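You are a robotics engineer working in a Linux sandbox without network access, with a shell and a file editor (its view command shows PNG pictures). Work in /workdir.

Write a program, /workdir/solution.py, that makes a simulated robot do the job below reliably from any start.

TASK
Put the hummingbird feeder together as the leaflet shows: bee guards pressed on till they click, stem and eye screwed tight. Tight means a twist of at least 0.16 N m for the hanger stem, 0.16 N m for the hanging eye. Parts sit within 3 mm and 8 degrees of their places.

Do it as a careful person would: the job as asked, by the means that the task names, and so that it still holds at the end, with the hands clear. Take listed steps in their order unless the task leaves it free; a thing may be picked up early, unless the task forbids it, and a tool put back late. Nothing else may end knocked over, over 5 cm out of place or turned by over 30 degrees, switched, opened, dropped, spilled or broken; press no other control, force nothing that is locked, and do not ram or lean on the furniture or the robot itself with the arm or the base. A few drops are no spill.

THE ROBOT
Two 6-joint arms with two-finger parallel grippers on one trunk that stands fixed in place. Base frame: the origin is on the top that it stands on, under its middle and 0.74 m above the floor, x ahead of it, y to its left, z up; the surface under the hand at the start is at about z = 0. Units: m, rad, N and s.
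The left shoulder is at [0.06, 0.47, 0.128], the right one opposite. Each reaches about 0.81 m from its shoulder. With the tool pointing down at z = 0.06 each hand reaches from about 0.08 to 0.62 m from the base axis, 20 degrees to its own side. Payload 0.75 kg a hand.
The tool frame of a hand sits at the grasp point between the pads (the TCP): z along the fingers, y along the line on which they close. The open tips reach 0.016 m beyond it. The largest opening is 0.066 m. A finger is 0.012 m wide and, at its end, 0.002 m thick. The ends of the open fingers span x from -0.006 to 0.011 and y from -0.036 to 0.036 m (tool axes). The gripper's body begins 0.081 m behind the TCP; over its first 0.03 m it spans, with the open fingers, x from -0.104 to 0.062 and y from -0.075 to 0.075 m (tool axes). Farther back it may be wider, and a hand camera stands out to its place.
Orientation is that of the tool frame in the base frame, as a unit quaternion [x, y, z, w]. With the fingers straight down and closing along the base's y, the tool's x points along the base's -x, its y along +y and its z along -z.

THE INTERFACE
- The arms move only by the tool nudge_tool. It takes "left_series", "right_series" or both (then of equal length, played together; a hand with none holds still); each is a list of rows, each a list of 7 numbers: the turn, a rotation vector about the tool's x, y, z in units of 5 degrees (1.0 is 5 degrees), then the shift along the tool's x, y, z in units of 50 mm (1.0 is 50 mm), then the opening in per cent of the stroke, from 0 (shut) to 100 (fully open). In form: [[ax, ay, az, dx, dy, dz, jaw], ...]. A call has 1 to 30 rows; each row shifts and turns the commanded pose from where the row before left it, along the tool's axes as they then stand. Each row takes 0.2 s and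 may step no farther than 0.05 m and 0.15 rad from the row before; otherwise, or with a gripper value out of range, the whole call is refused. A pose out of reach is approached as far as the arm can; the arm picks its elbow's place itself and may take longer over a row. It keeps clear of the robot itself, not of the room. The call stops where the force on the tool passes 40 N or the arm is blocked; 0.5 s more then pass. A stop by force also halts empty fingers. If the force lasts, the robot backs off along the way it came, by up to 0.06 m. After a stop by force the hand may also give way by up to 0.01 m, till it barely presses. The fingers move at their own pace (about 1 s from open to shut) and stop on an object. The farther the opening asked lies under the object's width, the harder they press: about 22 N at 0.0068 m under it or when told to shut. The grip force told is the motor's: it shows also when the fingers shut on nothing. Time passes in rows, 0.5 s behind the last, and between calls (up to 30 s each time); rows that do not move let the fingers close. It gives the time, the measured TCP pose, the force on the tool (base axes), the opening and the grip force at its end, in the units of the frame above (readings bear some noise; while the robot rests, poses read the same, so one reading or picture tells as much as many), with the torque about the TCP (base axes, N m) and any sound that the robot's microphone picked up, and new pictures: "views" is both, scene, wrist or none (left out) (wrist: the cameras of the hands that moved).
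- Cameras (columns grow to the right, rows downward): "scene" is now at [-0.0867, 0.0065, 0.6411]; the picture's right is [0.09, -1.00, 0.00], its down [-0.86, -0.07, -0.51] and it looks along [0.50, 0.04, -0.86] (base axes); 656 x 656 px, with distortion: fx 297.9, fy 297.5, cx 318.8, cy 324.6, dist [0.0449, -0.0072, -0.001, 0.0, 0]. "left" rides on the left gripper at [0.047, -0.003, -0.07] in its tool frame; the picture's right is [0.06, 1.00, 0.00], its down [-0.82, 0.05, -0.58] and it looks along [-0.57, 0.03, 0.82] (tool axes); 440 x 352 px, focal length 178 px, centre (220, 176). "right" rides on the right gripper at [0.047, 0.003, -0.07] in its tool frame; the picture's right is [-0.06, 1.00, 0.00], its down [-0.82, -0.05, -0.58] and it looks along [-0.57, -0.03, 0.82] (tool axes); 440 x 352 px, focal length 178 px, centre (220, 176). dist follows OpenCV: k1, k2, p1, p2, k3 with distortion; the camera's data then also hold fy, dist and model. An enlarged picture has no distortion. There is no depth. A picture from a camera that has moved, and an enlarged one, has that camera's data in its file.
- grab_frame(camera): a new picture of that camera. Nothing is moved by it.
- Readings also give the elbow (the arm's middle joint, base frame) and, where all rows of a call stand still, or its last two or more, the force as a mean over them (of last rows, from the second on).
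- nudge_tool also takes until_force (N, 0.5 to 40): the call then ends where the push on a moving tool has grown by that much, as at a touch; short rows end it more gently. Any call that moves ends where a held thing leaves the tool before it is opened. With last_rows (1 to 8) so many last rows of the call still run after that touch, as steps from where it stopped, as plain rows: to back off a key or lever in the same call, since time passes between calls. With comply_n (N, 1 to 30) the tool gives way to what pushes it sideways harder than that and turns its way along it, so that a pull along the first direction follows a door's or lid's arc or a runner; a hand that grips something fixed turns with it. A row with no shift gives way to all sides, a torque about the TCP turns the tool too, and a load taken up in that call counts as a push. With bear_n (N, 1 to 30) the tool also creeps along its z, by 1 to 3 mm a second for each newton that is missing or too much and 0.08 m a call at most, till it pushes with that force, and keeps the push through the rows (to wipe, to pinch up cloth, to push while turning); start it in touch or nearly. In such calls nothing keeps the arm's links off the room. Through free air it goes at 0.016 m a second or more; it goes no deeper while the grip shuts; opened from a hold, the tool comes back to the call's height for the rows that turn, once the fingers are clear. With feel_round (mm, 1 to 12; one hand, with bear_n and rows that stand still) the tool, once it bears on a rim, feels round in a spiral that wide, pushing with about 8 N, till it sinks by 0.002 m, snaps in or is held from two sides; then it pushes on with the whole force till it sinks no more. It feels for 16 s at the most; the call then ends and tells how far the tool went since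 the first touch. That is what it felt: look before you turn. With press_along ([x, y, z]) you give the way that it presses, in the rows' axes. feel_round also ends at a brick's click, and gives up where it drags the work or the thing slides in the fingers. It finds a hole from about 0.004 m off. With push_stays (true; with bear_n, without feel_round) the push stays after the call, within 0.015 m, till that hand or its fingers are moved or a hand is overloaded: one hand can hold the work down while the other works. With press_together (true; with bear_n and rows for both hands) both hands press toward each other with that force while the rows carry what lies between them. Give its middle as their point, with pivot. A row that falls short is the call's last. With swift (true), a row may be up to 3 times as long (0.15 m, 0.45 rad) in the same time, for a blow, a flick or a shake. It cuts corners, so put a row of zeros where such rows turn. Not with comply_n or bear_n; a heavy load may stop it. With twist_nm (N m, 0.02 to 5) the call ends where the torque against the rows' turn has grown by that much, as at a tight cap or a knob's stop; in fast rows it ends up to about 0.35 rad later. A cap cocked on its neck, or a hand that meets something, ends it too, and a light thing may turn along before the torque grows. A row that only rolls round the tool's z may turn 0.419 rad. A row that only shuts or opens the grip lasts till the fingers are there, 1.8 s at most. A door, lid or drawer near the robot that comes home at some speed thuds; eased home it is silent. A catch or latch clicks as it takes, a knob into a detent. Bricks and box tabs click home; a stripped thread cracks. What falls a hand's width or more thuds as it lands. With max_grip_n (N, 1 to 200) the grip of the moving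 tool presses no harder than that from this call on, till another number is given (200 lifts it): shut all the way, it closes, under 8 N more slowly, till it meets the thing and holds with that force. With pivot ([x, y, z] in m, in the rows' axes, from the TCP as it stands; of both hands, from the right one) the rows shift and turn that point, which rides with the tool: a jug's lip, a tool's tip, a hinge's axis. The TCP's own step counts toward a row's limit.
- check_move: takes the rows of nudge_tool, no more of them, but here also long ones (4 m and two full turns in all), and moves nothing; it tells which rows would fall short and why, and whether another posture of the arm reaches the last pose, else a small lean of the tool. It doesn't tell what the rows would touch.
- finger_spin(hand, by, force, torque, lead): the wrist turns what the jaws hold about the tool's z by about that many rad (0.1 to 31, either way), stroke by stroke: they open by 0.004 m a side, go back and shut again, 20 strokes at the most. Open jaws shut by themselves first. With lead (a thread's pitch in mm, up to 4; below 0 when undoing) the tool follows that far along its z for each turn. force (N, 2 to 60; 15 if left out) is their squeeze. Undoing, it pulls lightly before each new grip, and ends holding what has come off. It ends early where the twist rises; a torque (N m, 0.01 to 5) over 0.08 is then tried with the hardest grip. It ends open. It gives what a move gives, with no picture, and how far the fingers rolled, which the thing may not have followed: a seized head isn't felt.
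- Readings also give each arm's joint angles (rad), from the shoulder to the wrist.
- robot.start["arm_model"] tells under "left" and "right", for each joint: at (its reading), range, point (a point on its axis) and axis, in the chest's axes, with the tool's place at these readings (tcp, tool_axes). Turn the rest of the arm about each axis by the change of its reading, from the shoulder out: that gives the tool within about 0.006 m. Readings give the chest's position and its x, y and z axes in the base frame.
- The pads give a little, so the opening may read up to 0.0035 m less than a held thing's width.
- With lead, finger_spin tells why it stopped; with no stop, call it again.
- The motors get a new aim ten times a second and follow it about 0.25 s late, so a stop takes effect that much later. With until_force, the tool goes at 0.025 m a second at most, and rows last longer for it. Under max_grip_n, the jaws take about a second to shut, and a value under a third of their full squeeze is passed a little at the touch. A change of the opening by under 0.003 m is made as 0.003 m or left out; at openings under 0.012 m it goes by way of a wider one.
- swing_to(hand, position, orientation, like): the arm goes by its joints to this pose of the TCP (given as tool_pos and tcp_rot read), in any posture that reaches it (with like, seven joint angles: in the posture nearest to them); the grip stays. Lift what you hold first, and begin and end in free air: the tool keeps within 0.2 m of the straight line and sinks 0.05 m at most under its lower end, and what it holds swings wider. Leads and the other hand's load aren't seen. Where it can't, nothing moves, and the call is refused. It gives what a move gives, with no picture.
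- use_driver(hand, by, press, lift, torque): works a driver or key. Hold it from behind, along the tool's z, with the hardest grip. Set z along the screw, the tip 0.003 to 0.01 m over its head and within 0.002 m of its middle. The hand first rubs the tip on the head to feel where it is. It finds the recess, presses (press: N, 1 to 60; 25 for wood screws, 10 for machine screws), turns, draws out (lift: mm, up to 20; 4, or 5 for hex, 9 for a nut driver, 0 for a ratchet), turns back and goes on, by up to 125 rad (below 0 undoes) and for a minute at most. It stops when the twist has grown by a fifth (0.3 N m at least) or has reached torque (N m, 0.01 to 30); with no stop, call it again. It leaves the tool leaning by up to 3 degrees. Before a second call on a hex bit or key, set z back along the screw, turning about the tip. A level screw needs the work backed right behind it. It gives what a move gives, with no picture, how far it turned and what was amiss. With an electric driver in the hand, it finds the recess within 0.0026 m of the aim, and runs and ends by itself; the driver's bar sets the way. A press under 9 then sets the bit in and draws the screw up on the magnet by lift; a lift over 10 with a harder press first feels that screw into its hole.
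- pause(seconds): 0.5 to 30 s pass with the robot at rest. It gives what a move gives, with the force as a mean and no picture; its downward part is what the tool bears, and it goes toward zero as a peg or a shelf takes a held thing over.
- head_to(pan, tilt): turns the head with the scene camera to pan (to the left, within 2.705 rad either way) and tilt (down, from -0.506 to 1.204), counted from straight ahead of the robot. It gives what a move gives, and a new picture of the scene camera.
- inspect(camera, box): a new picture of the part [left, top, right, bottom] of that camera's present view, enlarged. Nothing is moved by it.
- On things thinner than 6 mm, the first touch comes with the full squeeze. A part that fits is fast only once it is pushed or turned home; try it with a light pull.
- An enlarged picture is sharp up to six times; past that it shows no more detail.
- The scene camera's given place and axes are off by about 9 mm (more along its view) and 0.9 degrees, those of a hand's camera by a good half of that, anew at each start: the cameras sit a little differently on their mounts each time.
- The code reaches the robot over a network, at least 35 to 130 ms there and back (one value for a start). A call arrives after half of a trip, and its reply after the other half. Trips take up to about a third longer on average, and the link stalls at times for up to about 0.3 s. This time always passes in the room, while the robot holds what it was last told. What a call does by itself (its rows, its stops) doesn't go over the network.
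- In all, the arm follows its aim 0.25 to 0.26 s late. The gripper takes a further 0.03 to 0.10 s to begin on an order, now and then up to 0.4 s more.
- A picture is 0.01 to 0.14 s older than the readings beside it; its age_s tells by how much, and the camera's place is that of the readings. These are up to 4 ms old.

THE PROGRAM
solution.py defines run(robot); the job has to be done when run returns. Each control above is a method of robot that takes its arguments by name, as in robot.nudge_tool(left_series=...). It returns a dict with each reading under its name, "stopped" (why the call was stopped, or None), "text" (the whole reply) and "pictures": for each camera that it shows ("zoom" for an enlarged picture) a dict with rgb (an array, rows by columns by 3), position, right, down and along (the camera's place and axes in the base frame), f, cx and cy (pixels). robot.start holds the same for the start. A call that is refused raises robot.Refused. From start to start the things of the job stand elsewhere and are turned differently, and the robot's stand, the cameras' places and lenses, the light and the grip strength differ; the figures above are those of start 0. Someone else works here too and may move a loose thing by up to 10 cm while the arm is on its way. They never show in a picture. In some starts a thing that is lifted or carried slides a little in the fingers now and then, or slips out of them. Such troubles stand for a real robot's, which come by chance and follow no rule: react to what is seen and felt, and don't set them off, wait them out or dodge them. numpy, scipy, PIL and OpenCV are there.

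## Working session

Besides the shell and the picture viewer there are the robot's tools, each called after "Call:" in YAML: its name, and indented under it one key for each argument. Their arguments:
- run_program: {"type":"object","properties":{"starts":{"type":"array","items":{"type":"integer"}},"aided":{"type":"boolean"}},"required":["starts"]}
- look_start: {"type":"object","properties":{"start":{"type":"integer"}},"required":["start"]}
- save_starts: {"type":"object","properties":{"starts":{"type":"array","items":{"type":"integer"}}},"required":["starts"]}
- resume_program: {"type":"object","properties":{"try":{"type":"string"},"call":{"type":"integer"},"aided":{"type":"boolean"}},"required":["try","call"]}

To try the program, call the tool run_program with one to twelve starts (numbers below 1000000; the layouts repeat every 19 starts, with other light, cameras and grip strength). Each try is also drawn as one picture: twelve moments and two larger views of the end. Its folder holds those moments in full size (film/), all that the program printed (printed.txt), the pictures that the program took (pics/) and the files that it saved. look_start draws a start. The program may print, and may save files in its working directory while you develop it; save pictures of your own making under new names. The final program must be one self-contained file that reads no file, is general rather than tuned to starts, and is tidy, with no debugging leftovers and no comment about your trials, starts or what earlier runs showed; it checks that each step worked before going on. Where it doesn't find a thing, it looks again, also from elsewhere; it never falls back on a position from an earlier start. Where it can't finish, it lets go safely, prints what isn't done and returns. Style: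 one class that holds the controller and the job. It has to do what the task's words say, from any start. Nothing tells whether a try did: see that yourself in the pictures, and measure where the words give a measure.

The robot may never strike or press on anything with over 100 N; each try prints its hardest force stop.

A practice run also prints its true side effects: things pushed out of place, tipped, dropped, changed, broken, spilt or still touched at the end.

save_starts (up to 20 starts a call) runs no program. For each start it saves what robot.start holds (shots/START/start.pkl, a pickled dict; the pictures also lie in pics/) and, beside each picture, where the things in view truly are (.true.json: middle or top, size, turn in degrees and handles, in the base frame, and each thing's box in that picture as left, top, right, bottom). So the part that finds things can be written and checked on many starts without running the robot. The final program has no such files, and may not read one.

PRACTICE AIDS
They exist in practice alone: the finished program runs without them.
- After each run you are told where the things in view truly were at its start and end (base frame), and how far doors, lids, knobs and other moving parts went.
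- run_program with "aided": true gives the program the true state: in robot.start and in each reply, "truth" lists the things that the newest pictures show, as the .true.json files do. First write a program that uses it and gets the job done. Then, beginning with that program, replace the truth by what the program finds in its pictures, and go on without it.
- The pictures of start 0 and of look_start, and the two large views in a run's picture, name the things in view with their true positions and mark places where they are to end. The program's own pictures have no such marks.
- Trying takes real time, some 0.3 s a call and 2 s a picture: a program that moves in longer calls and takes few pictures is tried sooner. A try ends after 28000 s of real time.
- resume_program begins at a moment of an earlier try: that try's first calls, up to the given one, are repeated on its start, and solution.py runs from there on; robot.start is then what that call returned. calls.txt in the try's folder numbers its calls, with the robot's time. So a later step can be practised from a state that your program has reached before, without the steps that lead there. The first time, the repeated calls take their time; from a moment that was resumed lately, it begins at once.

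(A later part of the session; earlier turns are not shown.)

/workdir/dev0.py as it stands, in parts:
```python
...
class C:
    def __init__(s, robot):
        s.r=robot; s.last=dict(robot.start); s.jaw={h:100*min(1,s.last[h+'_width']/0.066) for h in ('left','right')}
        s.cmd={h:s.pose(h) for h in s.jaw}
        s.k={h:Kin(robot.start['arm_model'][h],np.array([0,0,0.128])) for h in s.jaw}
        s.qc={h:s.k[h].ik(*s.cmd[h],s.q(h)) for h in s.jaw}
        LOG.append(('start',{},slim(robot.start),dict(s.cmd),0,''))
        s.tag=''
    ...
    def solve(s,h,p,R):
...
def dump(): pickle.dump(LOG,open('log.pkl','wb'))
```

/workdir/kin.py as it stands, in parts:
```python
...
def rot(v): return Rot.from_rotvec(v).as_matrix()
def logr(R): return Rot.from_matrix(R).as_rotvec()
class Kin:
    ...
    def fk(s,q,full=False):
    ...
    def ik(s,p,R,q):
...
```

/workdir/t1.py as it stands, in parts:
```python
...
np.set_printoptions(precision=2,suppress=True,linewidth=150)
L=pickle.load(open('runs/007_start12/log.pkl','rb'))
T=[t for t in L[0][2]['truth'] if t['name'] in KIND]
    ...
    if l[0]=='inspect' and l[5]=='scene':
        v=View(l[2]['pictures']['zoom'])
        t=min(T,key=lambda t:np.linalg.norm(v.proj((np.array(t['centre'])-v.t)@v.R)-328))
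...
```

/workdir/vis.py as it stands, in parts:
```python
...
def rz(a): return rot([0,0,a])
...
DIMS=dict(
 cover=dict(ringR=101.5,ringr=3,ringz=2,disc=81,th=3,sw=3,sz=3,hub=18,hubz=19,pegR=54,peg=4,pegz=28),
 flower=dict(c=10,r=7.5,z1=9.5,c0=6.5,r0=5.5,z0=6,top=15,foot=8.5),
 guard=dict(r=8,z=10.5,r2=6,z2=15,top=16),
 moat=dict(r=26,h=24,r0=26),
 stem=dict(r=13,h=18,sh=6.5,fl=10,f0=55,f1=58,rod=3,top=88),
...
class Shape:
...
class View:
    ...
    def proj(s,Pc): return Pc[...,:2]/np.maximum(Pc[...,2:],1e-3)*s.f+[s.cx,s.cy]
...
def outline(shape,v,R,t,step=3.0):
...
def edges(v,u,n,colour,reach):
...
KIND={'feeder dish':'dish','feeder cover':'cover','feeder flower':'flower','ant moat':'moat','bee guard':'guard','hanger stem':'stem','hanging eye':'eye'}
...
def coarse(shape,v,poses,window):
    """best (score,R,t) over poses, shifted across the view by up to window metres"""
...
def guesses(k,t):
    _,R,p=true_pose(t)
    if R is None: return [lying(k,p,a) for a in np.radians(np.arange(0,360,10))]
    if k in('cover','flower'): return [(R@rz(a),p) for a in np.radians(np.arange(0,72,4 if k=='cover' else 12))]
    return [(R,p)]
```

View /workdir/v/a.png

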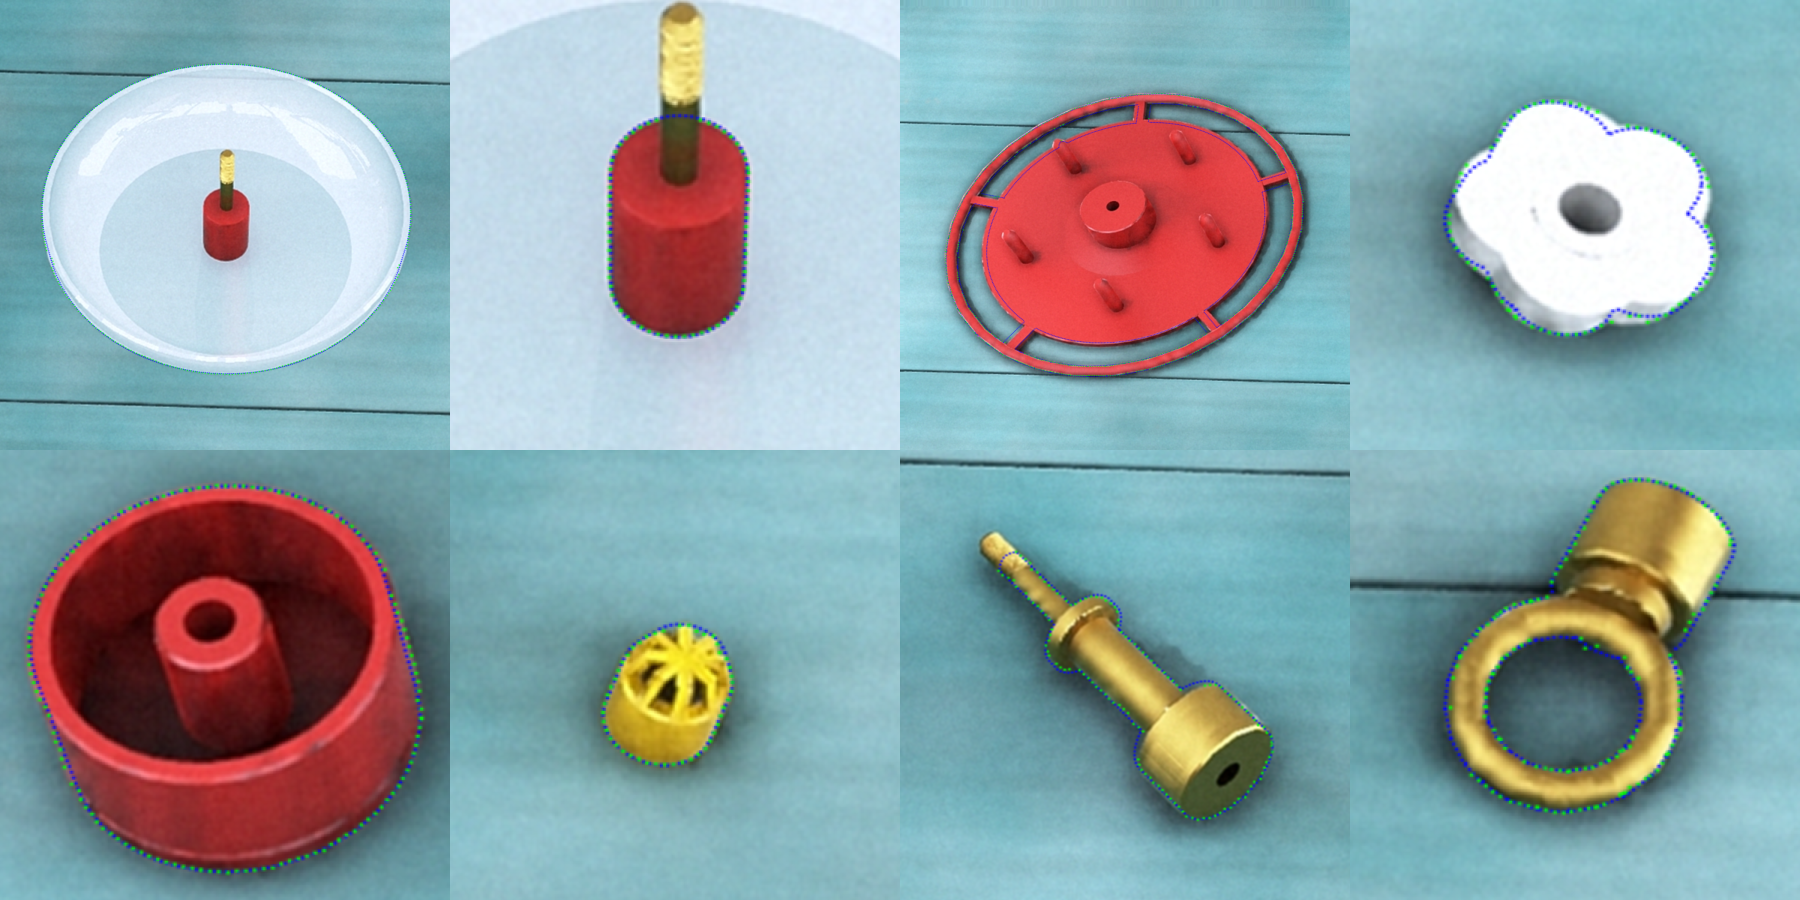

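```bash
cd /workdir; cat > ba.py <<'EOF'
import pickle,sys,numpy as np,copy,json
import vis
from vis import *
np.set_printoptions(precision=2,suppress=True,linewidth=170)
D=copy.deepcopy(DIMS); D['cover']['disc']=82.5; D['stem'].update(f0=53,f1=56,h=16); D['flower'].update(c=9,r=8.5,c0=6,r0=6)
SH={k:Shape(k,D[k]) for k in D}
objs=[];sts=[]
for run in ('007_start12','007_start7','007_start10'):
    L=pickle.load(open(f'runs/{run}/log.pkl','rb'))
    T=[t for t in L[0][2]['truth'] if t['name'] in KIND]
    S=[]
    for l in L[1:]:
        for c,p in l[2]['pictures'].items():
            if c=='zoom': S[-1]['views'].append(View(p))
            else: v=View(p); S.append(dict(run=run,cam=c,views=[v],R=v.R,t=v.t,R0=v.R,t0=v.t,rep={k:x for k,x in l[2].items() if k!='pictures'},cmd=l[3],model=L[0][2]['arm_model']))
    O=[]
    for t in T:
        k=KIND[t['name']]; s=S[0]; v=s['views'][0]
        zs=[z for z in s['views'][1:] if np.abs(z.proj((np.array(t['centre'])-z.t)@z.R)-328).max()<250]
        G=guesses(k,t)
        if not zs: zs=[None]; R,p=G[0]
        else:
            z=zs[0]; sc,Rc,tc=coarse(SH[k],z,[(z.R.T@R,z.R.T@(p-z.t)) for R,p in G],0.03 if k not in('guard','flower') else 0.025)
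            R,p=min(G,key=lambda g:np.abs(z.R.T@g[0]-Rc).sum())
        if k=='flower': print('flower phase',(np.degrees(np.arctan2(R[1,0],R[0,0]))-t['yaw']+1)%72-1 if zs[0] else '',end=';')
        if k=='flower': R=rz(np.radians(t['yaw']+float(sys.argv[1])))
        O.append(dict(kind=k,R=R,t=p,R0=R,t0=p,c=np.array(t['centre']),run=run))
    for s in S:
        v=s['views'][0]; P=[];U=[]
        for o in O:
            if o['kind'] in('cover',): pass
            sh=SH['post' if o['kind']=='dish' else o['kind']]
            Rc,tc=v.R.T@o['R'],v.R.T@(o['t']-v.t); c=sh.X.mean(0); pc=Rc@c+tc
            if pc[2]<0.05 or pc[2]>(0.45 if s['cam']!='scene' else 2) or (np.abs(v.proj(pc)-[v.w/2,v.h/2])>[v.w/2-8,v.h/2-8]).any(): continue
            sc,R1,t1=coarse(sh,v,[(Rc,tc)],0.012+0.03*pc[2])
            if sc>0.55: P.append(o['R']@c+o['t']);U.append(R1@c+t1)
        s['ok']=len(P)>=2
        if not s['ok']: continue
        P=np.array(P);U=np.array(U)
        from scipy.optimize import least_squares
        def f(x):
            Q=(P-v.t-x[:3])@(rot(x[3:])@v.R); return np.r_[(v.proj(Q)-v.proj(U)).ravel(),x[:3]/0.008,x[3:]/0.03]
        x=least_squares(f,np.zeros(6),loss='cauchy',f_scale=2,x_scale=0.01).x
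        s['t']=v.t+x[:3];s['R']=rot(x[3:])@v.R
    for s in S: s['objs']=list(range(len(objs),len(objs)+len(O)))
    objs+=O; sts+=[s for s in S if s['ok']]
names=[(k,n) for k in D for n in D[k]]
D0=copy.deepcopy(D)
FIX={('cover','hub'),('cover','hubz'),('cover','pegR'),('cover','peg'),('cover','pegz')}
no=len(sts)*6; nd=no+len(objs)*6; N=nd+len(names)
for it,rc in enumerate((8,6,5,4,3,3,2,2,2,2)):
    SH={k:Shape(k,D[k]) for k in D}
    dX={k:np.stack([(Shape(k,{**D[k],n:D[k][n]+0.01}).X-SH[k].X)/0.01 for n in D[k]],-1) for k in D}
    H=np.zeros((N,N));g=np.zeros(N);E={}
    for si,s in enumerate(sts):
        s['n']=0
        for oi in s['objs']:
            o=objs[oi]; R=s['R'].T@o['R'];t=s['R'].T@(o['t']-s['t'])
            if t[2]<0.03 or (s['cam']!='scene' and np.linalg.norm(t)>0.45): continue
            for k in ([o['kind']] if o['kind']!='dish' else ['dish','post','stud']):
                for vi,v in enumerate(s['views']):
                    if s['cam']=='scene' and vi==0: continue
                    if (np.abs(v.proj(t)-[v.w/2,v.h/2])>v.w/2+0.12*v.f/t[2]).any(): continue
                    A,B,fr,u,n=outline(SH[k],v,R,t,3.0)
                    if len(u)<5: continue
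                    rr=rc*(2 if vi and it<4 else 1)
                    off,ok=edges(v,u,n,SH[k].colour,rr)
                    if ok.sum()<5 or ok.mean()<0.3: continue
                    A,B,fr,n,e=A[ok],B[ok],fr[ok,None],n[ok],-off[ok]
                    X=SH[k].X[A]*(1-fr)+SH[k].X[B]*fr;P=X@R.T+t
                    gr=np.c_[n,-(n*P[:,:2]).sum(1)/P[:,2]]*v.f/P[:,2:]; go=gr@R
                    Jd=np.einsum('ni,nij->nj',go,dX[k][A]*(1-fr[...,None])+dX[k][B]*fr[...,None])*(1 if vi else 0)
                    Jm=np.c_[-gr,-np.cross(P,gr),go,np.cross(X,go),Jd]
                    idx=np.r_[si*6+np.arange(6),no+oi*6+np.arange(6),[nd+names.index((k,n_)) for n_ in D[k]]].astype(int)
                    w=1/(1+(e/(0.35*rr))**2)**2*(1 if vi else 0.3)*(0.2 if k=='dish' else 1)
                    H[np.ix_(idx,idx)]+=Jm.T@(Jm*w[:,None]);g[idx]+=Jm.T@(w*e)
                    E.setdefault((k,'zoom' if vi else 'base'),[]).append(e); s['n']+=(abs(e)<1).sum()
    Hs=H.copy()
    def prior(i,val,sig): H[i,i]+=1/sig**2; g[i]+=val/sig**2
    for si,s in enumerate(sts):
        x=np.r_[s['R'].T@(s['t']-s['t0']),logr(s['R0'].T@s['R'])]
        for j in range(6): prior(si*6+j,x[j],0.02 if j<3 else 0.08)
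    for oi,o in enumerate(objs):
        x=np.r_[o['R'].T@(o['t']-o['t0']),logr(o['R0'].T@o['R'])]
        sig=[0.002]*3+[0.02,0.1,0.1] if o['kind'] in('stem','eye') else [1.5e-4,1.5e-4,1e-5,1e-4,1e-4,0.1]
        for j in range(6): prior(no+oi*6+j,x[j],sig[j])
    for j,(k,n) in enumerate(names): prior(nd+j,D[k][n]-D0[k][n],0.001 if (k,n) in FIX or it<1 else 0.5)
    d=np.linalg.solve(H,-g)
    for si,s in enumerate(sts): s['t']=s['t']+s['R']@d[si*6:si*6+3]; s['R']=s['R']@rot(d[si*6+3:si*6+6]); s['H']=Hs[si*6:si*6+6,si*6:si*6+6]
    for oi,o in enumerate(objs): x=d[no+oi*6:no+oi*6+6]; o['t']=o['t']+o['R']@x[:3]; o['R']=o['R']@rot(x[3:])
    for j,(k,n) in enumerate(names): D[k][n]+=d[nd+j]
print()
for k,e in sorted(E.items()): e=np.concatenate(e); print(k,len(e),'med %.2f mad %.2f'%(np.median(e),1.48*np.median(abs(e-np.median(e)))),end='; ')
print()
for k in D: print(k,{n:round(float(x),2) for n,x in D[k].items()})
for o in objs:
    if o['kind'] in('stem','eye'): print(o['kind'],o['t']*1000,np.degrees(np.arcsin(o['R'][2])))
    if o['kind']=='flower': print('%.0f'%np.degrees(logr(o['R0'].T@o['R'])[2]),end=' ')
for s in sts: s['pics']=[dict(rgb=v.rgb,f=v.f,cx=v.cx+vis.OFF,cy=v.cy+vis.OFF,position=v.t,right=v.R[:,0],down=v.R[:,1],along=v.R[:,2]) for v in s.pop('views')]
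pickle.dump((sts,objs,D),open('ba.pkl','wb'))
EOF
time python3 ba.py 0
```

```text
flower phase ;flower phase 59.99999999999999;flower phase ;flower phase ;flower phase 60.0;flower phase 48.000000000000014;flower phase 48.00000000000001;flower phase ;flower phase 48.00000000000001;flower phase 11.999999999999972;flower phase 48.00000000000001;flower phase 59.999999999999986;flower phase 60.0;flower phase 59.99999999999999;flower phase 60.0;
('cover', 'base') 7192 med 0.05 mad 0.45; ('cover', 'zoom') 2709 med -0.00 mad 0.43; ('dish', 'base') 4534 med -0.09 mad 0.28; ('dish', 'zoom') 2895 med -0.01 mad 0.31; ('eye', 'base') 2456 med 0.18 mad 0.63; ('eye', 'zoom') 1996 med 0.03 mad 0.61; ('flower', 'base') 4657 med -0.09 mad 0.51; ('flower', 'zoom') 2417 med -0.05 mad 0.53; ('guard', 'base') 3542 med 0.12 mad 0.45; ('guard', 'zoom') 3105 med -0.01 mad 0.27; ('moat', 'base') 1707 med 0.02 mad 0.44; ('moat', 'zoom') 1204 med 0.01 mad 0.28; ('post', 'base') 890 med 0.33 mad 0.26; ('post', 'zoom') 435 med 0.04 mad 0.24; ('stem', 'base') 1600 med 0.10 mad 0.58; ('stem', 'zoom') 1260 med 0.03 mad 0.46; ('stud', 'base') 544 med 0.17 mad 0.40; ('stud', 'zoom') 308 med -0.00 mad 0.43; 
cover {'ringR': 100.67, 'ringr': 2.85, 'ringz': 2.55, 'disc': 82.82, 'th': 3.45, 'sw': 2.94, 'sz': 3.2, 'hub': 18.0, 'hubz': 19.0, 'pegR': 54.0, 'peg': 4.0, 'pegz': 28.0}
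flower {'c': 8.4, 'r': 9.82, 'z1': 9.0, 'c0': 6.0, 'r0': 6.0, 'z0': 6.0, 'top': 14.63, 'foot': 9.38}
guard {'r': 8.04, 'z': 9.75, 'r2': 5.67, 'z2': 14.6, 'top': 16.0}
moat {'r': 25.9, 'h': 21.02, 'r0': 25.92}
stem {'r': 12.39, 'h': 15.71, 'sh': 6.07, 'fl': 8.78, 'f0': 50.85, 'f1': 54.17, 'rod': 2.82, 'top': 88.2}
eye {'r': 10.65, 'h': 13.45, 'nk': 7.76, 'nz': 18.21, 'R': 14.38, 't': 2.91, 'c': 32.68}
dish {'r': 78.92, 'h': 29.1, 'r1': 78.6, 'h1': 19.8, 'r0': 62.03}
post {'r': 9.84, 'z0': 3.62, 'h': 28.88}
stud {'r': 2.85, 'top': 63.17}
-18 -18 -13 -16 -18 stem [ 370.11 -160.16   13.76] [ 0.55 83.42 -6.56]
eye [ 470.32 -259.8    12.94] [  0.09  75.84 -14.16]
-15 -17 -17 -18 -17 stem [222.15 288.17  13.51] [ 0.8  84.14 -5.8 ]
eye [ 376.29 -281.     13.17] [ -0.26  75.77 -14.23]
-18 -18 -1 -3 -18 stem [415.08   7.84  12.52] [ 4.56 82.98 -5.32]
eye [ 183.35 -115.16   13.46] [  0.63  76.04 -13.95]
real	0m27.699s
user	0m26.363s
sys	0m1.429s
```

```bash
cd /workdir; sed -i "s/D\['flower'\].update(c=9,r=8.5,c0=6,r0=6)/D['flower'].update(c=8.5,r=9.7,c0=6,r0=6.5,z1=9,top=14.7,foot=8.5); D['moat']['h']=21; D['stem'].update(r=12.5,sh=6,fl=9,f0=51,f1=54); D['eye'].update(r=10.7,h=13.5,nk=7.5,nz=18); D['cover']['ringR']=100.7/" ba.py; python3 ba.py -18 | tail -16 | head -9; cat > kc.py <<'EOF'
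import pickle,numpy as np
from kin import *
from scipy.optimize import least_squares
np.set_printoptions(precision=2,suppress=True,linewidth=170)
sts,objs,D=pickle.load(open('ba.pkl','rb'))
for s in sts:
    if s['cam']=='scene': print(s['run'],'scene',s['R0'].T@(s['t']-s['t0'])*1000,np.degrees(logr(s['R0'].T@s['R'])))
for run in ('007_start12',):
  for h in ('left','right'):
    for s in sts:
        if s['run']==run and s['cam']==h and s['n']>60:
            r=s['rep']; p=np.array(r[h+'_tool_pos']);R=Rot.from_quat(r[h+'_tcp_rot']).as_matrix()
            dR=s['R']@s['R0'].T; pt=s['t']+dR@(p-s['t0'])
            sd=np.sqrt(np.diag(np.linalg.inv(s['H'])))
            print(h[0],s['n'],np.array(r[h+'_joint angles'])[J],'tool: dp',R.T@(pt-p)*1000,'dr',np.degrees(R.T@logr(dR)),'base dp',(pt-p)*1000,'dr',np.degrees(logr(dR)),'sd %.2f %.2f'%(sd[:3].max()*1000,np.degrees(sd[3:].max())))
EOF
python3 kc.py | head -32
```

```text
('cover', 'base') 7026 med 0.06 mad 0.45; ('cover', 'zoom') 2296 med -0.01 mad 0.44; ('dish', 'base') 4516 med -0.09 mad 0.28; ('dish', 'zoom') 2870 med -0.01 mad 0.29; ('eye', 'base') 2442 med 0.16 mad 0.64; ('eye', 'zoom') 2067 med 0.02 mad 0.58; ('flower', 'base') 4663 med -0.04 mad 0.45; ('flower', 'zoom') 2497 med -0.02 mad 0.39; ('guard', 'base') 3528 med 0.11 mad 0.44; ('guard', 'zoom') 3086 med 0.00 mad 0.26; ('moat', 'base') 1697 med 0.03 mad 0.44; ('moat', 'zoom') 1205 med 0.00 mad 0.26; ('post', 'base') 885 med 0.33 mad 0.26; ('post', 'zoom') 428 med 0.04 mad 0.24; ('stem', 'base') 1622 med 0.11 mad 0.54; ('stem', 'zoom') 1268 med 0.02 mad 0.44; ('stud', 'base') 536 med 0.16 mad 0.40; ('stud', 'zoom') 308 med 0.00 mad 0.43; 
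cover {'ringR': 100.64, 'ringr': 2.85, 'ringz': 2.51, 'disc': 82.81, 'th': 3.37, 'sw': 2.93, 'sz': 3.18, 'hub': 18.0, 'hubz': 19.0, 'pegR': 54.0, 'peg': 4.0, 'pegz': 28.0}
flower {'c': 8.58, 'r': 9.84, 'z1': 9.27, 'c0': 6.01, 'r0': 6.51, 'z0': 5.99, 'top': 14.42, 'foot': 9.63}
guard {'r': 8.04, 'z': 9.75, 'r2': 5.63, 'z2': 14.72, 'top': 16.0}
moat {'r': 25.91, 'h': 20.87, 'r0': 25.93}
stem {'r': 12.41, 'h': 15.7, 'sh': 6.07, 'fl': 8.69, 'f0': 50.0, 'f1': 53.91, 'rod': 2.83, 'top': 87.85}
eye {'r': 10.65, 'h': 13.26, 'nk': 7.84, 'nz': 17.55, 'R': 14.37, 't': 2.91, 'c': 32.68}
dish {'r': 78.92, 'h': 29.06, 'r1': 78.63, 'h1': 19.89, 'r0': 61.99}
post {'r': 9.84, 'z0': 3.58, 'h': 28.83}
007_start12 scene [5.57 9.04 5.7 ] [-0.65  0.3  -0.08]
007_start7 scene [-3.09 -4.81 15.34] [ 0.66 -0.29  0.33]
007_start10 scene [2.45 3.95 0.56] [-0.16  0.03  0.05]
l 246 [ 1.32  0.78  0.76 -0.42  1.78  1.91] tool: dp [-3.37  7.36  3.54] dr [-1.37  1.68 -0.03] base dp [-0.82  8.65 -1.59] dr [-0.04  2.07  0.66] sd 1.61 0.35
l 492 [ 0.19 -0.17  2.04 -0.01  1.26 -1.71] tool: dp [-0.83  5.53  0.65] dr [ 1.03 -2.29 -1.36] base dp [ 4.95 -2.61 -0.65] dr [-1.83  1.73  1.37] sd 1.65 0.35
l 582 [ 0.83  0.45  1.34 -0.01  1.36  2.19] tool: dp [-2.07  4.23 -0.69] dr [-1.74  0.87 -0.94] base dp [-3.73  2.88  0.72] dr [-0.5   1.87  0.97] sd 0.27 0.07
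l 380 [0.21 0.11 1.93 0.21 0.72 2.66] tool: dp [1.21 3.22 2.92] dr [-1.54 -0.8  -1.55] base dp [ 0.24 -3.94 -2.19] dr [-1.31  1.75  0.8 ] sd 1.57 0.35
l 417 [0.29 0.15 1.59 0.21 1.78 0.54] tool: dp [ 0.02  3.33 -1.91] dr [ 1.76  1.52 -0.29] base dp [-0.06  3.41  1.77] dr [-1.8   1.1   1.02] sd 1.91 0.36
l 756 [ 0.66  0.36  1.25 -0.02  1.54 -1.7 ] tool: dp [2.12 3.57 0.67] dr [ 0.85 -2.35 -0.6 ] base dp [ 4.02 -1.01 -0.69] dr [-1.06  2.25  0.64] sd 0.56 0.13
l 427 [ 0.74  0.14  1.71 -0.01  1.31  0.22] tool: dp [1.77 5.56 1.02] dr [ 1.8   0.98 -1.02] base dp [ 1.26  5.72 -0.92] dr [-1.07  1.73  1.05] sd 1.21 0.30
l 501 [0.48 0.56 0.95 0.12 2.05 0.3 ] tool: dp [-0.96  7.17 -1.25] dr [ 2.31  1.39 -0.28] base dp [2.85 6.71 0.8 ] dr [-1.65  1.75  1.26] sd 1.72 0.35
l 218 [ 0.66  0.88  0.3  -0.01  1.97 -1.21] tool: dp [5.11 3.48 1.69] dr [ 1.81 -1.47 -0.67] base dp [ 4.79  3.92 -1.66] dr [-0.89  2.15  0.71] sd 3.72 0.68
l 423 [ 0.47 -0.07  2.05  0.47  1.1   1.61] tool: dp [ 2.09  2.6  -1.13] dr [-0.34  1.3  -0.85] base dp [-2.85 -0.82  1.89] dr [-1.11  0.93  0.63] sd 1.27 0.31
l 496 [ 0.6   0.16  1.75 -0.01  1.24  0.51] tool: dp [1.83 5.54 0.38] dr [ 1.59  1.55 -1.79] base dp [-1.34  5.68 -0.33] dr [-1.45  1.67  1.81] sd 0.73 0.22
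l 657 [ 0.28  0.28  1.45  0.41  1.5  -1.76] tool: dp [-0.35  5.32 -2.46] dr [ 0.55 -2.21 -0.75] base dp [ 5.16 -1.57  2.33] dr [-1.69  1.64  0.48] sd 0.40 0.08
l 288 [ 0.9   0.3   1.54 -0.01  1.29 -0.15] tool: dp [ 3.1   7.   -0.01] dr [ 2.54  0.41 -1.09] base dp [4.59 6.13 0.1 ] dr [-0.9   2.41  1.09] sd 1.54 0.41
l 1132 [ 0.52 -0.56  2.38  0.12  0.9   2.84] tool: dp [-1.08  4.08  1.68] dr [-1.33 -0.18 -1.76] base dp [-3.   -2.74 -2.01] dr [-1.29  1.46  1.05] sd 0.44 0.11
l 354 [ 0.53  0.35  1.37 -0.01  1.43  2.88] tool: dp [-1.63  1.73  0.72] dr [-2.1  -0.89 -0.66] base dp [-2.38 -0.05 -0.72] dr [-0.85  2.11  0.69] sd 1.67 0.33
r 379 [0.81 0.6  1.12 0.42 1.49 1.39] tool: dp [-4.74  4.47  2.03] dr [-0.72 -2.28  0.75] base dp [ 5.42  1.5  -3.87] dr [-1.08 -2.05 -0.95] sd 0.61 0.15
r 244 [ 0.72 -0.07  2.03 -0.    1.2   2.51] tool: dp [ 2.74  3.4  -0.19] dr [-2.14  0.15 -0.02] base dp [3.92 1.93 0.16] dr [-0.32 -2.12  0.04] sd 0.94 0.29
r 201 [ 0.24 -0.28  2.07 -0.    1.36 -0.91] tool: dp [-2.36  1.05  1.14] dr [2.06 0.39 0.64] base dp [ 0.03  2.58 -1.14] dr [-1.2  -1.71 -0.64] sd 2.65 0.49
r 505 [ 0.29 -0.02  1.77 -0.    1.4  -1.76] tool: dp [-3.48 -1.39  1.66] dr [0.12 2.4  0.67] base dp [-0.36  3.73 -1.67] dr [-2.08 -1.21 -0.66] sd 0.65 0.19
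r 348 [ 0.94  0.46  1.26 -0.01  1.43  2.09] tool: dp [1.36 4.81 0.47] dr [-2.01 -0.95  0.19] base dp [ 3.83  3.2  -0.52] dr [-0.05 -2.22 -0.16] sd 0.70 0.17
r 261 [ 1.17  0.41  1.18 -0.01  1.59  1.93] tool: dp [0.94 7.95 2.64] dr [-1.88 -1.5   1.27] base dp [ 4.79  6.31 -2.89] dr [ 0.33 -2.43 -1.18] sd 1.66 0.28
r 203 [ 1.04 -0.31  2.29 -0.01  1.18  1.48] tool: dp [-0.42  8.56 -0.36] dr [-1.23 -2.05  0.28] base dp [3.97 7.59 0.3 ] dr [ 0.26 -2.38 -0.25] sd 1.19 0.27
r 491 [ 0.78  0.45  1.41  0.41  1.13 -1.25] tool: dp [-3.7   2.67  3.33] dr [ 1.62  1.22 -0.03] base dp [-4.01  3.67 -1.52] dr [-0.71 -1.79 -0.62] sd 0.42 0.14
r 200 [ 0.94 -0.28  2.08 -0.01  1.35  1.57] tool: dp [-0.5   6.31  0.52] dr [-1.93 -1.71  0.  ] base dp [ 4.12  4.81 -0.54] dr [ 0.56 -2.52  0.02] sd 1.52 0.33
r 305 [ 0.91  0.27  1.63 -0.01  1.25  2.22] tool: dp [ 0.57  2.17 -0.61] dr [-2.   -0.7  -0.17] base dp [1.95 1.12 0.59] dr [-0.17 -2.11  0.21] sd 0.95 0.22
r 183 [ 0.88 -0.25  2.    0.34  1.12 -0.94] tool: dp [-3.32  1.78  3.17] dr [2.14 0.79 0.52] base dp [-2.36  4.03 -1.54] dr [-0.54 -1.84 -1.34] sd 3.31 0.53
r 588 [ 1.21  0.45  1.22 -0.01  1.49  0.28] tool: dp [-6.62  8.02  1.81] dr [ 1.72 -1.6   0.7 ] base dp [-2.55 10.05 -1.99] dr [ 0.28 -2.34 -0.66] sd 0.37 0.09
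r 210 [ 0.75  0.17  1.61 -0.01  1.37 -0.08] tool: dp [-7.86  9.35  0.03] dr [ 2.06 -1.25  0.26] base dp [-1.61 12.11 -0.23] dr [-0.46 -2.37 -0.22] sd 2.05 0.54
r 277 [ 0.91  0.25  1.64 -0.01  1.25  1.31] tool: dp [-1.73  7.35 -1.26] dr [-1.09 -1.87 -0.19] base dp [4.41 6.14 1.24] dr [ 0.28 -2.15  0.21] sd 1.46 0.38
```

```bash
cd /workdir; cat > kc.py <<'EOF'
import pickle,numpy as np,sys
from kin import *
from scipy.optimize import least_squares
np.set_printoptions(precision=2,suppress=True,linewidth=170)
sts,objs,D=pickle.load(open('ba.pkl','rb'))
G={}
for s in sts:
    if s['cam']!='scene' and s['n']>100:
        h=s['cam'];r=s['rep']; k=Kin(s['model'][h],np.array([0,0,0.128]))
        p=np.array(r[h+'_tool_pos']);R=Rot.from_quat(r[h+'_tcp_rot']).as_matrix()
        q=k.ik(p,R,np.array(r[h+'_joint angles'])[J])
        _,_,Jm,P,A=k.fk(q,True)
        pts=[(P[1]+P[2])/2,(P[2]+P[4])/2,P[4]+0.07*R[:,2]]; ms=[0.8,0.75,0.85]; first=[1,2,5]
        tau=np.array([sum(m*A[j]@np.cross(c-P[j],[0,0,-9.81]) for c,m,f in zip(pts,ms,first) if f>=j) for j in range(6)])
        C=np.linalg.inv(s['H']/2)+np.diag([1e-4**2]*3+[1e-3**2]*3)
        y=np.r_[s['R0'].T@(s['t']-s['t0']),logr(s['R0'].T@s['R'])]
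        def at(v,w,o): return np.r_[s['R0'].T@(v+np.cross(w,s['t0']-o)),s['R0'].T@w]
        Jq=np.array([at(np.zeros(3),A[j],P[j]) for j in range(6)]).T
        Jb=np.array([at(e,np.zeros(3),p) for e in np.eye(3)]).T
        Jr=np.array([at(np.zeros(3),A[j],p) for j in range(6)]).T
        qc=k.ik(*s['cmd'][h],q)
        G.setdefault((s['run'],h),[]).append(dict(y=y,W=np.linalg.cholesky(np.linalg.inv(C)).T,Jq=Jq,Jb=Jb,Jr=Jr,tau=tau,q=q,dq=qc-q,s=s,p=p,R=R))
MOD={
 'mount':lambda d:[np.eye(6)],
 'mount+q':lambda d:[np.eye(6),d['Jq'][:,:5]],
 'mount+q+sag':lambda d:[np.eye(6),d['Jq'][:,:5],(d['Jq']*d['tau'])[:,1:5]],
 'mount+q+base':lambda d:[np.eye(6),d['Jq'][:,:5],d['Jb']],
 'mount+q+base+sag':lambda d:[np.eye(6),d['Jq'][:,:5],d['Jb'],(d['Jq']*d['tau'])[:,1:5]],
 'mount+q+sag+dir':lambda d:[np.eye(6),d['Jq'][:,:5],(d['Jq']*d['tau'])[:,1:5],d['Jq']*np.tanh(d['dq']/0.003)],
}
for name,f in MOD.items():
    print('==',name)
    for key,L in G.items():
        A=np.vstack([d['W']@np.hstack(f(d)) for d in L]);b=np.concatenate([d['W']@d['y'] for d in L])
        w=np.ones(len(b))
        for _ in range(5):
            x=np.linalg.solve(A.T@(A*w[:,None])+np.eye(A.shape[1])/0.03**2,A.T@(w*b)); e=A@x-b; w=np.repeat(1/(1+(e.reshape(-1,6)**2).mean(1)/9),6)
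        print(key[0][4:],key[1][0],len(L),'chi %.2f'%np.sqrt(np.median((e.reshape(-1,6)**2).mean(1))),x*1000 if name in sys.argv[1:] else '')
EOF
python3 kc.py mount+q mount+q+base mount+q+sag mount+q+sag+dir
```

```text
== mount
start12 l 15 chi 7.41 
start12 r 22 chi 8.03 
start7 l 11 chi 17.19 
start7 r 22 chi 2.50 
start10 l 14 chi 10.45 
start10 r 12 chi 12.34 
== mount+q
start12 l 15 chi 1.84 [  5.74  -1.49   1.13  -4.93  -7.78  -0.54 -16.25   2.41  -6.75  31.8   16.49]
start12 r 22 chi 2.51 [  4.76   3.02  -1.39  -1.51 -18.49  25.73  18.23   2.91   6.79 -28.83 -30.48]
start7 l 11 chi 3.40 [ -9.56   2.58  -8.38  -7.02  44.37 -48.43  44.09  -9.05  41.43 -39.79 -99.16]
start7 r 22 chi 0.49 [ -5.97  -3.38  -6.23  -2.27  27.94 -42.93   5.93   2.28   1.06 -12.71  -3.79]
start10 l 14 chi 1.49 [  0.88  -1.02  -3.2    5.08  22.89 -34.27   0.26  13.69 -14.11 -26.89  32.24]
start10 r 12 chi 1.50 [-10.34   4.74 -13.61   2.2   28.41 -27.48  21.55 -19.61  32.28  25.3  -75.22]
== mount+q+sag
start12 l 15 chi 1.91 [  5.52  -0.79   0.82  -2.35  -6.88   0.42 -16.42  12.45 -33.87  32.3   19.68  -1.     6.51   0.15   3.5 ]
start12 r 22 chi 2.50 [  4.76   2.36   0.22  -1.28 -18.76  25.57  18.4   -6.3    0.81 -27.96 -28.26   0.73   1.71  33.91   0.92]
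start7 l 11 chi 2.46 [  -9.2     1.36   -6.29   -4.83   40.45  -48.     40.91  -54.06   69.    -37.15 -107.15    4.57   -3.2    18.17    9.19]
start7 r 22 chi 0.50 [ -5.94  -3.84  -5.67  -2.62  27.99 -42.98   5.64   1.58   3.1  -12.28  -1.6    0.01  -1.05   7.85   2.92]
start10 l 14 chi 0.88 [  0.48  -0.55  -4.56   3.7   21.86 -31.98  -1.5   33.03 -12.86 -25.43  34.3   -1.94  -1.67  -9.05   1.06]
start10 r 12 chi 1.30 [ -9.03   3.35 -12.55   2.79  26.09 -29.69  19.52 -35.9   -2.59  27.04 -78.93   1.17  12.09  16.4  -26.22]
== mount+q+base
start12 l 15 chi 1.37 [ 4.78 -0.01 -0.51 -2.01 -3.08 -5.17 -8.16 -3.44  2.29 33.53 16.33  4.79  1.4  -1.56]
start12 r 22 chi 1.97 [  3.91   4.36  -2.43  -0.26 -13.7   20.22   9.53   4.85  -5.82 -32.46 -19.96  -4.88   2.14  -4.41]
start7 l 11 chi 0.83 [ -5.87  -1.13  -0.65  -8.18  23.6  -30.28  13.65  14.43 -17.16 -45.36 -76.49 -19.63   0.93  -0.24]
start7 r 22 chi 0.48 [ -5.99  -3.12  -6.36  -2.23  28.59 -43.95   4.27   2.97  -2.83 -12.85  -1.2   -1.04   0.03  -1.2 ]
start10 l 14 chi 0.59 [ -0.41  -1.82  -3.01   4.99  26.29 -38.64   7.55  -0.83   0.35 -23.68  35.17   7.39  -1.66  -1.57]
start10 r 12 chi 0.56 [-10.68   3.03 -10.75   1.03  30.5  -45.02  -3.37  -3.05  -2.01  18.72 -63.36 -13.86  -0.98  -0.17]
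== mount+q+base+sag
start12 l 15 chi 1.41 
start12 r 22 chi 1.88 
start7 l 11 chi 0.65 
start7 r 22 chi 0.45 
start10 l 14 chi 0.49 
start10 r 12 chi 0.54 
== mount+q+sag+dir
start12 l 15 chi 1.98 [  5.61  -0.96   0.95  -2.52  -7.97   1.85 -17.02  12.57 -34.29  42.7   19.65  -0.95   6.72   3.3    5.48  -0.51   1.66   0.16  -9.51  -0.29  -3.68]
start12 r 22 chi 2.10 [  4.7    2.96  -1.08  -1.76 -18.86  27.68  19.43   1.13  22.37 -33.21 -31.24  -0.17  -4.16  40.9   -0.06  -2.13  -0.95  -1.71   5.13   1.9   -2.84]
start7 l 11 chi 2.38 [  -8.62    0.22   -5.24   -4.72   41.87  -48.93   41.54  -63.14   32.96  -34.75 -105.85    6.1     5.81   47.64  -51.16   -2.22    1.15    3.24    1.8     9.     -1.26]
start7 r 22 chi 0.48 [ -5.95  -3.78  -5.72  -2.67  27.51 -41.18   5.88   4.08   3.29 -12.21  -1.43  -0.26  -1.21   5.73   2.85  -0.06   1.02   0.31   0.92   0.4   -1.57]
start10 l 14 chi 0.87 [  0.61  -0.46  -4.59   5.04  21.9  -31.96  -1.14  28.01 -15.62   6.81  32.19  -1.29  -0.65  -9.71  -0.66   0.73  -1.18   0.33 -32.28   1.64   0.07]
start10 r 12 chi 1.02 [ -8.78   3.34 -11.94   2.14  22.77 -26.63  21.39 -39.72   3.47  26.08 -77.25   1.71  10.12  13.   -27.82  -1.42   0.92   0.84  -0.02  -2.39   3.35]
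```

```bash
cd /workdir; python3 - <<'EOF'
import re
s=open('kc.py').read()
a=s.index('MOD={');b=s.index('for name,f in MOD')
s=s[:a]+'''MOD={
 'A':lambda d:[np.eye(6),d['Jq'][:,:3],d['Jr'][:,3:5]],
 'B':lambda d:[np.eye(6),d['Jq'][:,:5],d['Jr'][:,3:5]],
 'C':lambda d:[np.eye(6),d['Jq'][:,:5],d['Jr'][:,3:5],d['Jb']],
 'D':lambda d:[np.eye(6),d['Jq'][:,:5],d['Jr'][:,3:5],(d['Jq']*d['tau'])[:,1:3]],
 'E':lambda d:[np.eye(6),d['Jq'][:,:5],d['Jr'][:,3:5],(d['Jq']*d['tau'])[:,1:5]],
 'F':lambda d:[np.eye(6),d['Jq'][:,:5],d['Jr'][:,3:5],(d['Jq']*np.tanh(d['tau']/0.05))[:,3:5]],
 'G':lambda d:[np.eye(6),d['Jq'][:,:5],d['Jr'][:,3:5],d['Jq']*np.tanh(d['dq']/0.003)],
 'H':lambda d:[np.eye(6),d['Jq'][:,:5],d['Jr'][:,3:5],d['Jq']*(d['q']-[0.7,0.2,1.5,0,1.3,0])],
}
'''+s[b:]
open('kc.py','w').write(s)
EOF
python3 kc.py A B C F G H | cut -c1-200
```

```text
== A
start12 l 15 chi 2.78 [ 5.31 -2.04  1.36 -5.7  -3.38 -6.72 -4.98 -6.48  3.83 38.36 15.73]
start12 r 22 chi 2.53 [  5.27   3.86  -1.21   0.23 -15.1   15.44   6.77  18.25 -11.77 -34.86 -29.05]
start7 l 11 chi 3.31 [ -6.7    0.94  -1.89   3.23  29.95 -38.24  23.9   18.73 -16.49 -43.39 -86.42]
start7 r 22 chi 0.68 [ -6.3   -3.32  -5.88  -1.86  30.33 -44.48   1.79   4.44  -1.31 -17.11  -3.01]
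start10 l 14 chi 2.11 [  0.91  -2.45  -2.17   3.39  16.54 -27.5   -9.95  -3.54   8.02 -29.96  33.94]
start10 r 12 chi 1.67 [ -4.37   2.37  -8.6    4.27   9.06 -21.49  30.1   -0.41 -12.49  23.22 -64.14]
== B
start12 l 15 chi 2.12 [  5.55  -1.64   1.54  -4.28  -7.14   0.46 -16.26  -3.43  -0.11  30.65   5.79   2.61  12.01]
start12 r 22 chi 2.18 [  4.55   3.9   -1.29   0.9  -13.45  19.53   9.39   5.76   6.19  -4.75 -25.99 -30.96  -7.17]
start7 l 11 chi 2.57 [ -9.44   4.66  -9.73  -1.38  41.53 -49.93  42.81   6.8   27.87 -34.44 -63.95  -8.51 -52.42]
start7 r 22 chi 0.50 [ -6.32  -3.39  -5.89  -1.87  29.53 -42.94   4.28  -0.15   4.01  -6.63  -8.06  -8.81   4.16]
start10 l 14 chi 1.24 [  0.23  -2.54  -2.25   3.47  23.87 -34.58   1.02   4.8   -6.18 -31.22  16.93   5.56  20.71]
start10 r 12 chi 1.36 [ -9.12   4.5  -13.16   2.8   23.67 -30.25  19.78 -11.78  21.06  29.44 -53.33  -7.8  -25.22]
== C
start12 l 15 chi 1.47 [ 4.76  0.05 -0.57 -1.91 -3.05 -5.13 -8.32 -3.25  2.2  34.9  17.04 -1.85 -0.81  4.95  1.44 -1.6 ]
start12 r 22 chi 1.79 [  4.19   5.14  -2.78   1.29 -12.24  17.05   5.72   6.58  -7.97 -16.32 -12.84 -19.45  -7.09  -3.61   1.77  -5.53]
start7 l 11 chi 0.49 [ -6.04   0.76  -2.47  -4.89  24.31 -31.8   15.2   14.63 -13.64 -39.02 -70.75  -8.41 -11.46 -17.49   0.67  -1.39]
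start7 r 22 chi 0.48 [ -6.29  -3.39  -5.92  -2.22  29.67 -42.9    3.97  -0.91   0.92  -7.25  -7.36  -7.97   6.92  -0.68  -0.41  -1.32]
start10 l 14 chi 0.56 [ -0.41  -2.02  -2.81   4.72  25.95 -38.45   7.09  -1.95   1.83 -21.62  31.49  -2.5    4.06   7.34  -1.34  -1.41]
start10 r 12 chi 0.52 [-10.98   2.81 -10.34   0.75  31.86 -45.57  -4.54  -3.05  -1.59  18.57 -68.77   0.13   6.15 -14.73  -1.39   0.44]
== D
start12 l 15 chi 1.94 
start12 r 22 chi 1.93 
start7 l 11 chi 2.43 
start7 r 22 chi 0.53 
start10 l 14 chi 0.97 
start10 r 12 chi 1.33 
== E
start12 l 15 chi 1.97 
start12 r 22 chi 1.96 
start7 l 11 chi 2.43 
start7 r 22 chi 0.50 
start10 l 14 chi 0.87 
start10 r 12 chi 1.18 
== F
start12 l 15 chi 1.92 [  5.54  -1.96   2.07  -3.95  -7.1    0.14 -16.34  -3.06  -2.99  30.63   9.47   3.01  11.19   1.17   1.8 ]
start12 r 22 chi 2.08 [  4.52   2.84   0.27   0.94 -13.09  17.77   7.37   5.23   0.22  -0.63 -18.36 -34.96  -8.57   3.96   3.92]
start7 l 11 chi 2.59 [ -9.26   4.35  -8.56   1.26  39.5  -47.83  39.42   5.34  25.51 -28.59 -60.76 -12.9  -54.7    5.16  -4.27]
start7 r 22 chi 0.48 [ -6.32  -3.83  -5.42  -2.28  29.76 -42.93   4.04  -1.18   3.14  -6.53  -6.99  -8.31   5.     1.39   0.12]
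start10 l 14 chi 1.20 [  0.13  -3.02  -1.75   3.44  24.19 -33.61   0.18   4.33  -7.93 -30.21  18.67   5.24  21.21   0.45   3.11]
start10 r 12 chi 1.19 [ -9.15   4.56 -13.49   1.38  23.91 -30.76  19.42 -11.68  22.49  30.25 -56.46  -8.6  -24.42  -0.65  -3.39]
== G
start12 l 15 chi 2.07 [  5.66  -1.79   1.72  -4.23  -8.1    1.79 -16.64  -2.91  -1.51  44.69   6.92   2.22  10.43   0.     0.19   0.75 -13.61  -1.51  -3.55]
start12 r 22 chi 1.77 [  4.48   4.37  -1.9    0.78 -13.16  20.54   8.9    1.23  13.92  -9.19 -38.46 -34.98   2.16  -1.4   -0.36  -2.32   7.72  -0.09  -2.86]
start7 l 11 chi 2.53 [ -9.32   3.99 -10.43  -4.25  43.14 -51.53  44.81  16.34  17.62 -34.95 -55.    -7.79 -59.75  -2.59   4.17   4.85   2.45   2.67  -1.65]
start7 r 22 chi 0.56 [ -6.09  -3.57  -5.72  -2.16  26.83 -38.68   4.73  -0.93   4.86  -7.87  -9.43  -6.93   6.     0.03   0.77   0.11   0.58   0.13  -4.71]
start10 l 14 chi 1.00 [  0.24  -1.39  -3.17   5.45  23.85 -32.13  -0.1   12.12 -13.19   4.26  24.94   5.87  10.05   0.77  -2.32   0.54 -33.57   2.28   0.48]
start10 r 12 chi 1.06 [ -8.88   4.34 -12.89   3.06  21.11 -27.88  21.27 -12.06  20.29  29.03 -51.87  -7.74 -26.03  -1.91   0.53   0.87  -1.35  -1.11   2.66]
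== H
start12 l 15 chi 1.56 [  5.15  -0.75   0.27  -2.94  -5.9    1.15 -16.25   6.1   -7.07  30.4   15.57   3.83   3.25  -3.12 -17.22 -10.41  -3.11  -9.59  -0.74]
start12 r 22 chi 2.13 [  4.74   2.14   1.25   0.94 -14.8   20.44   9.31  -0.     2.51  -5.01 -20.37 -29.32  -3.25  -0.87   3.57   0.12 -17.42  -8.74  -1.66]
start7 l 11 chi 1.98 [ -9.32   1.19  -4.95  -1.21  39.54 -49.93  40.18  12.31   1.13 -33.36 -37.44  -7.44 -60.42   6.63  19.55  14.67 -16.23   7.65   2.82]
start7 r 22 chi 0.46 [ -6.27  -4.52  -4.55  -2.54  29.58 -42.85   4.1   -5.21   5.3   -7.5   -9.66  -7.07   9.96   1.67   1.99  -1.02  -4.62  -3.99   0.38]
start10 l 14 chi 0.98 [  0.5   -0.62  -4.69   3.93  22.8  -34.15   3.04  17.63 -12.56 -30.71  24.97   5.48   7.54  -6.69 -12.2   -4.84   4.15  -2.44  -0.38]
start10 r 12 chi 1.29 [ -8.82   3.08 -11.34   2.64  23.39 -32.    17.8   -7.82   7.19  30.6  -37.7   -6.15 -33.9    1.67   2.88   5.63 -11.55   8.43   2.35]
```

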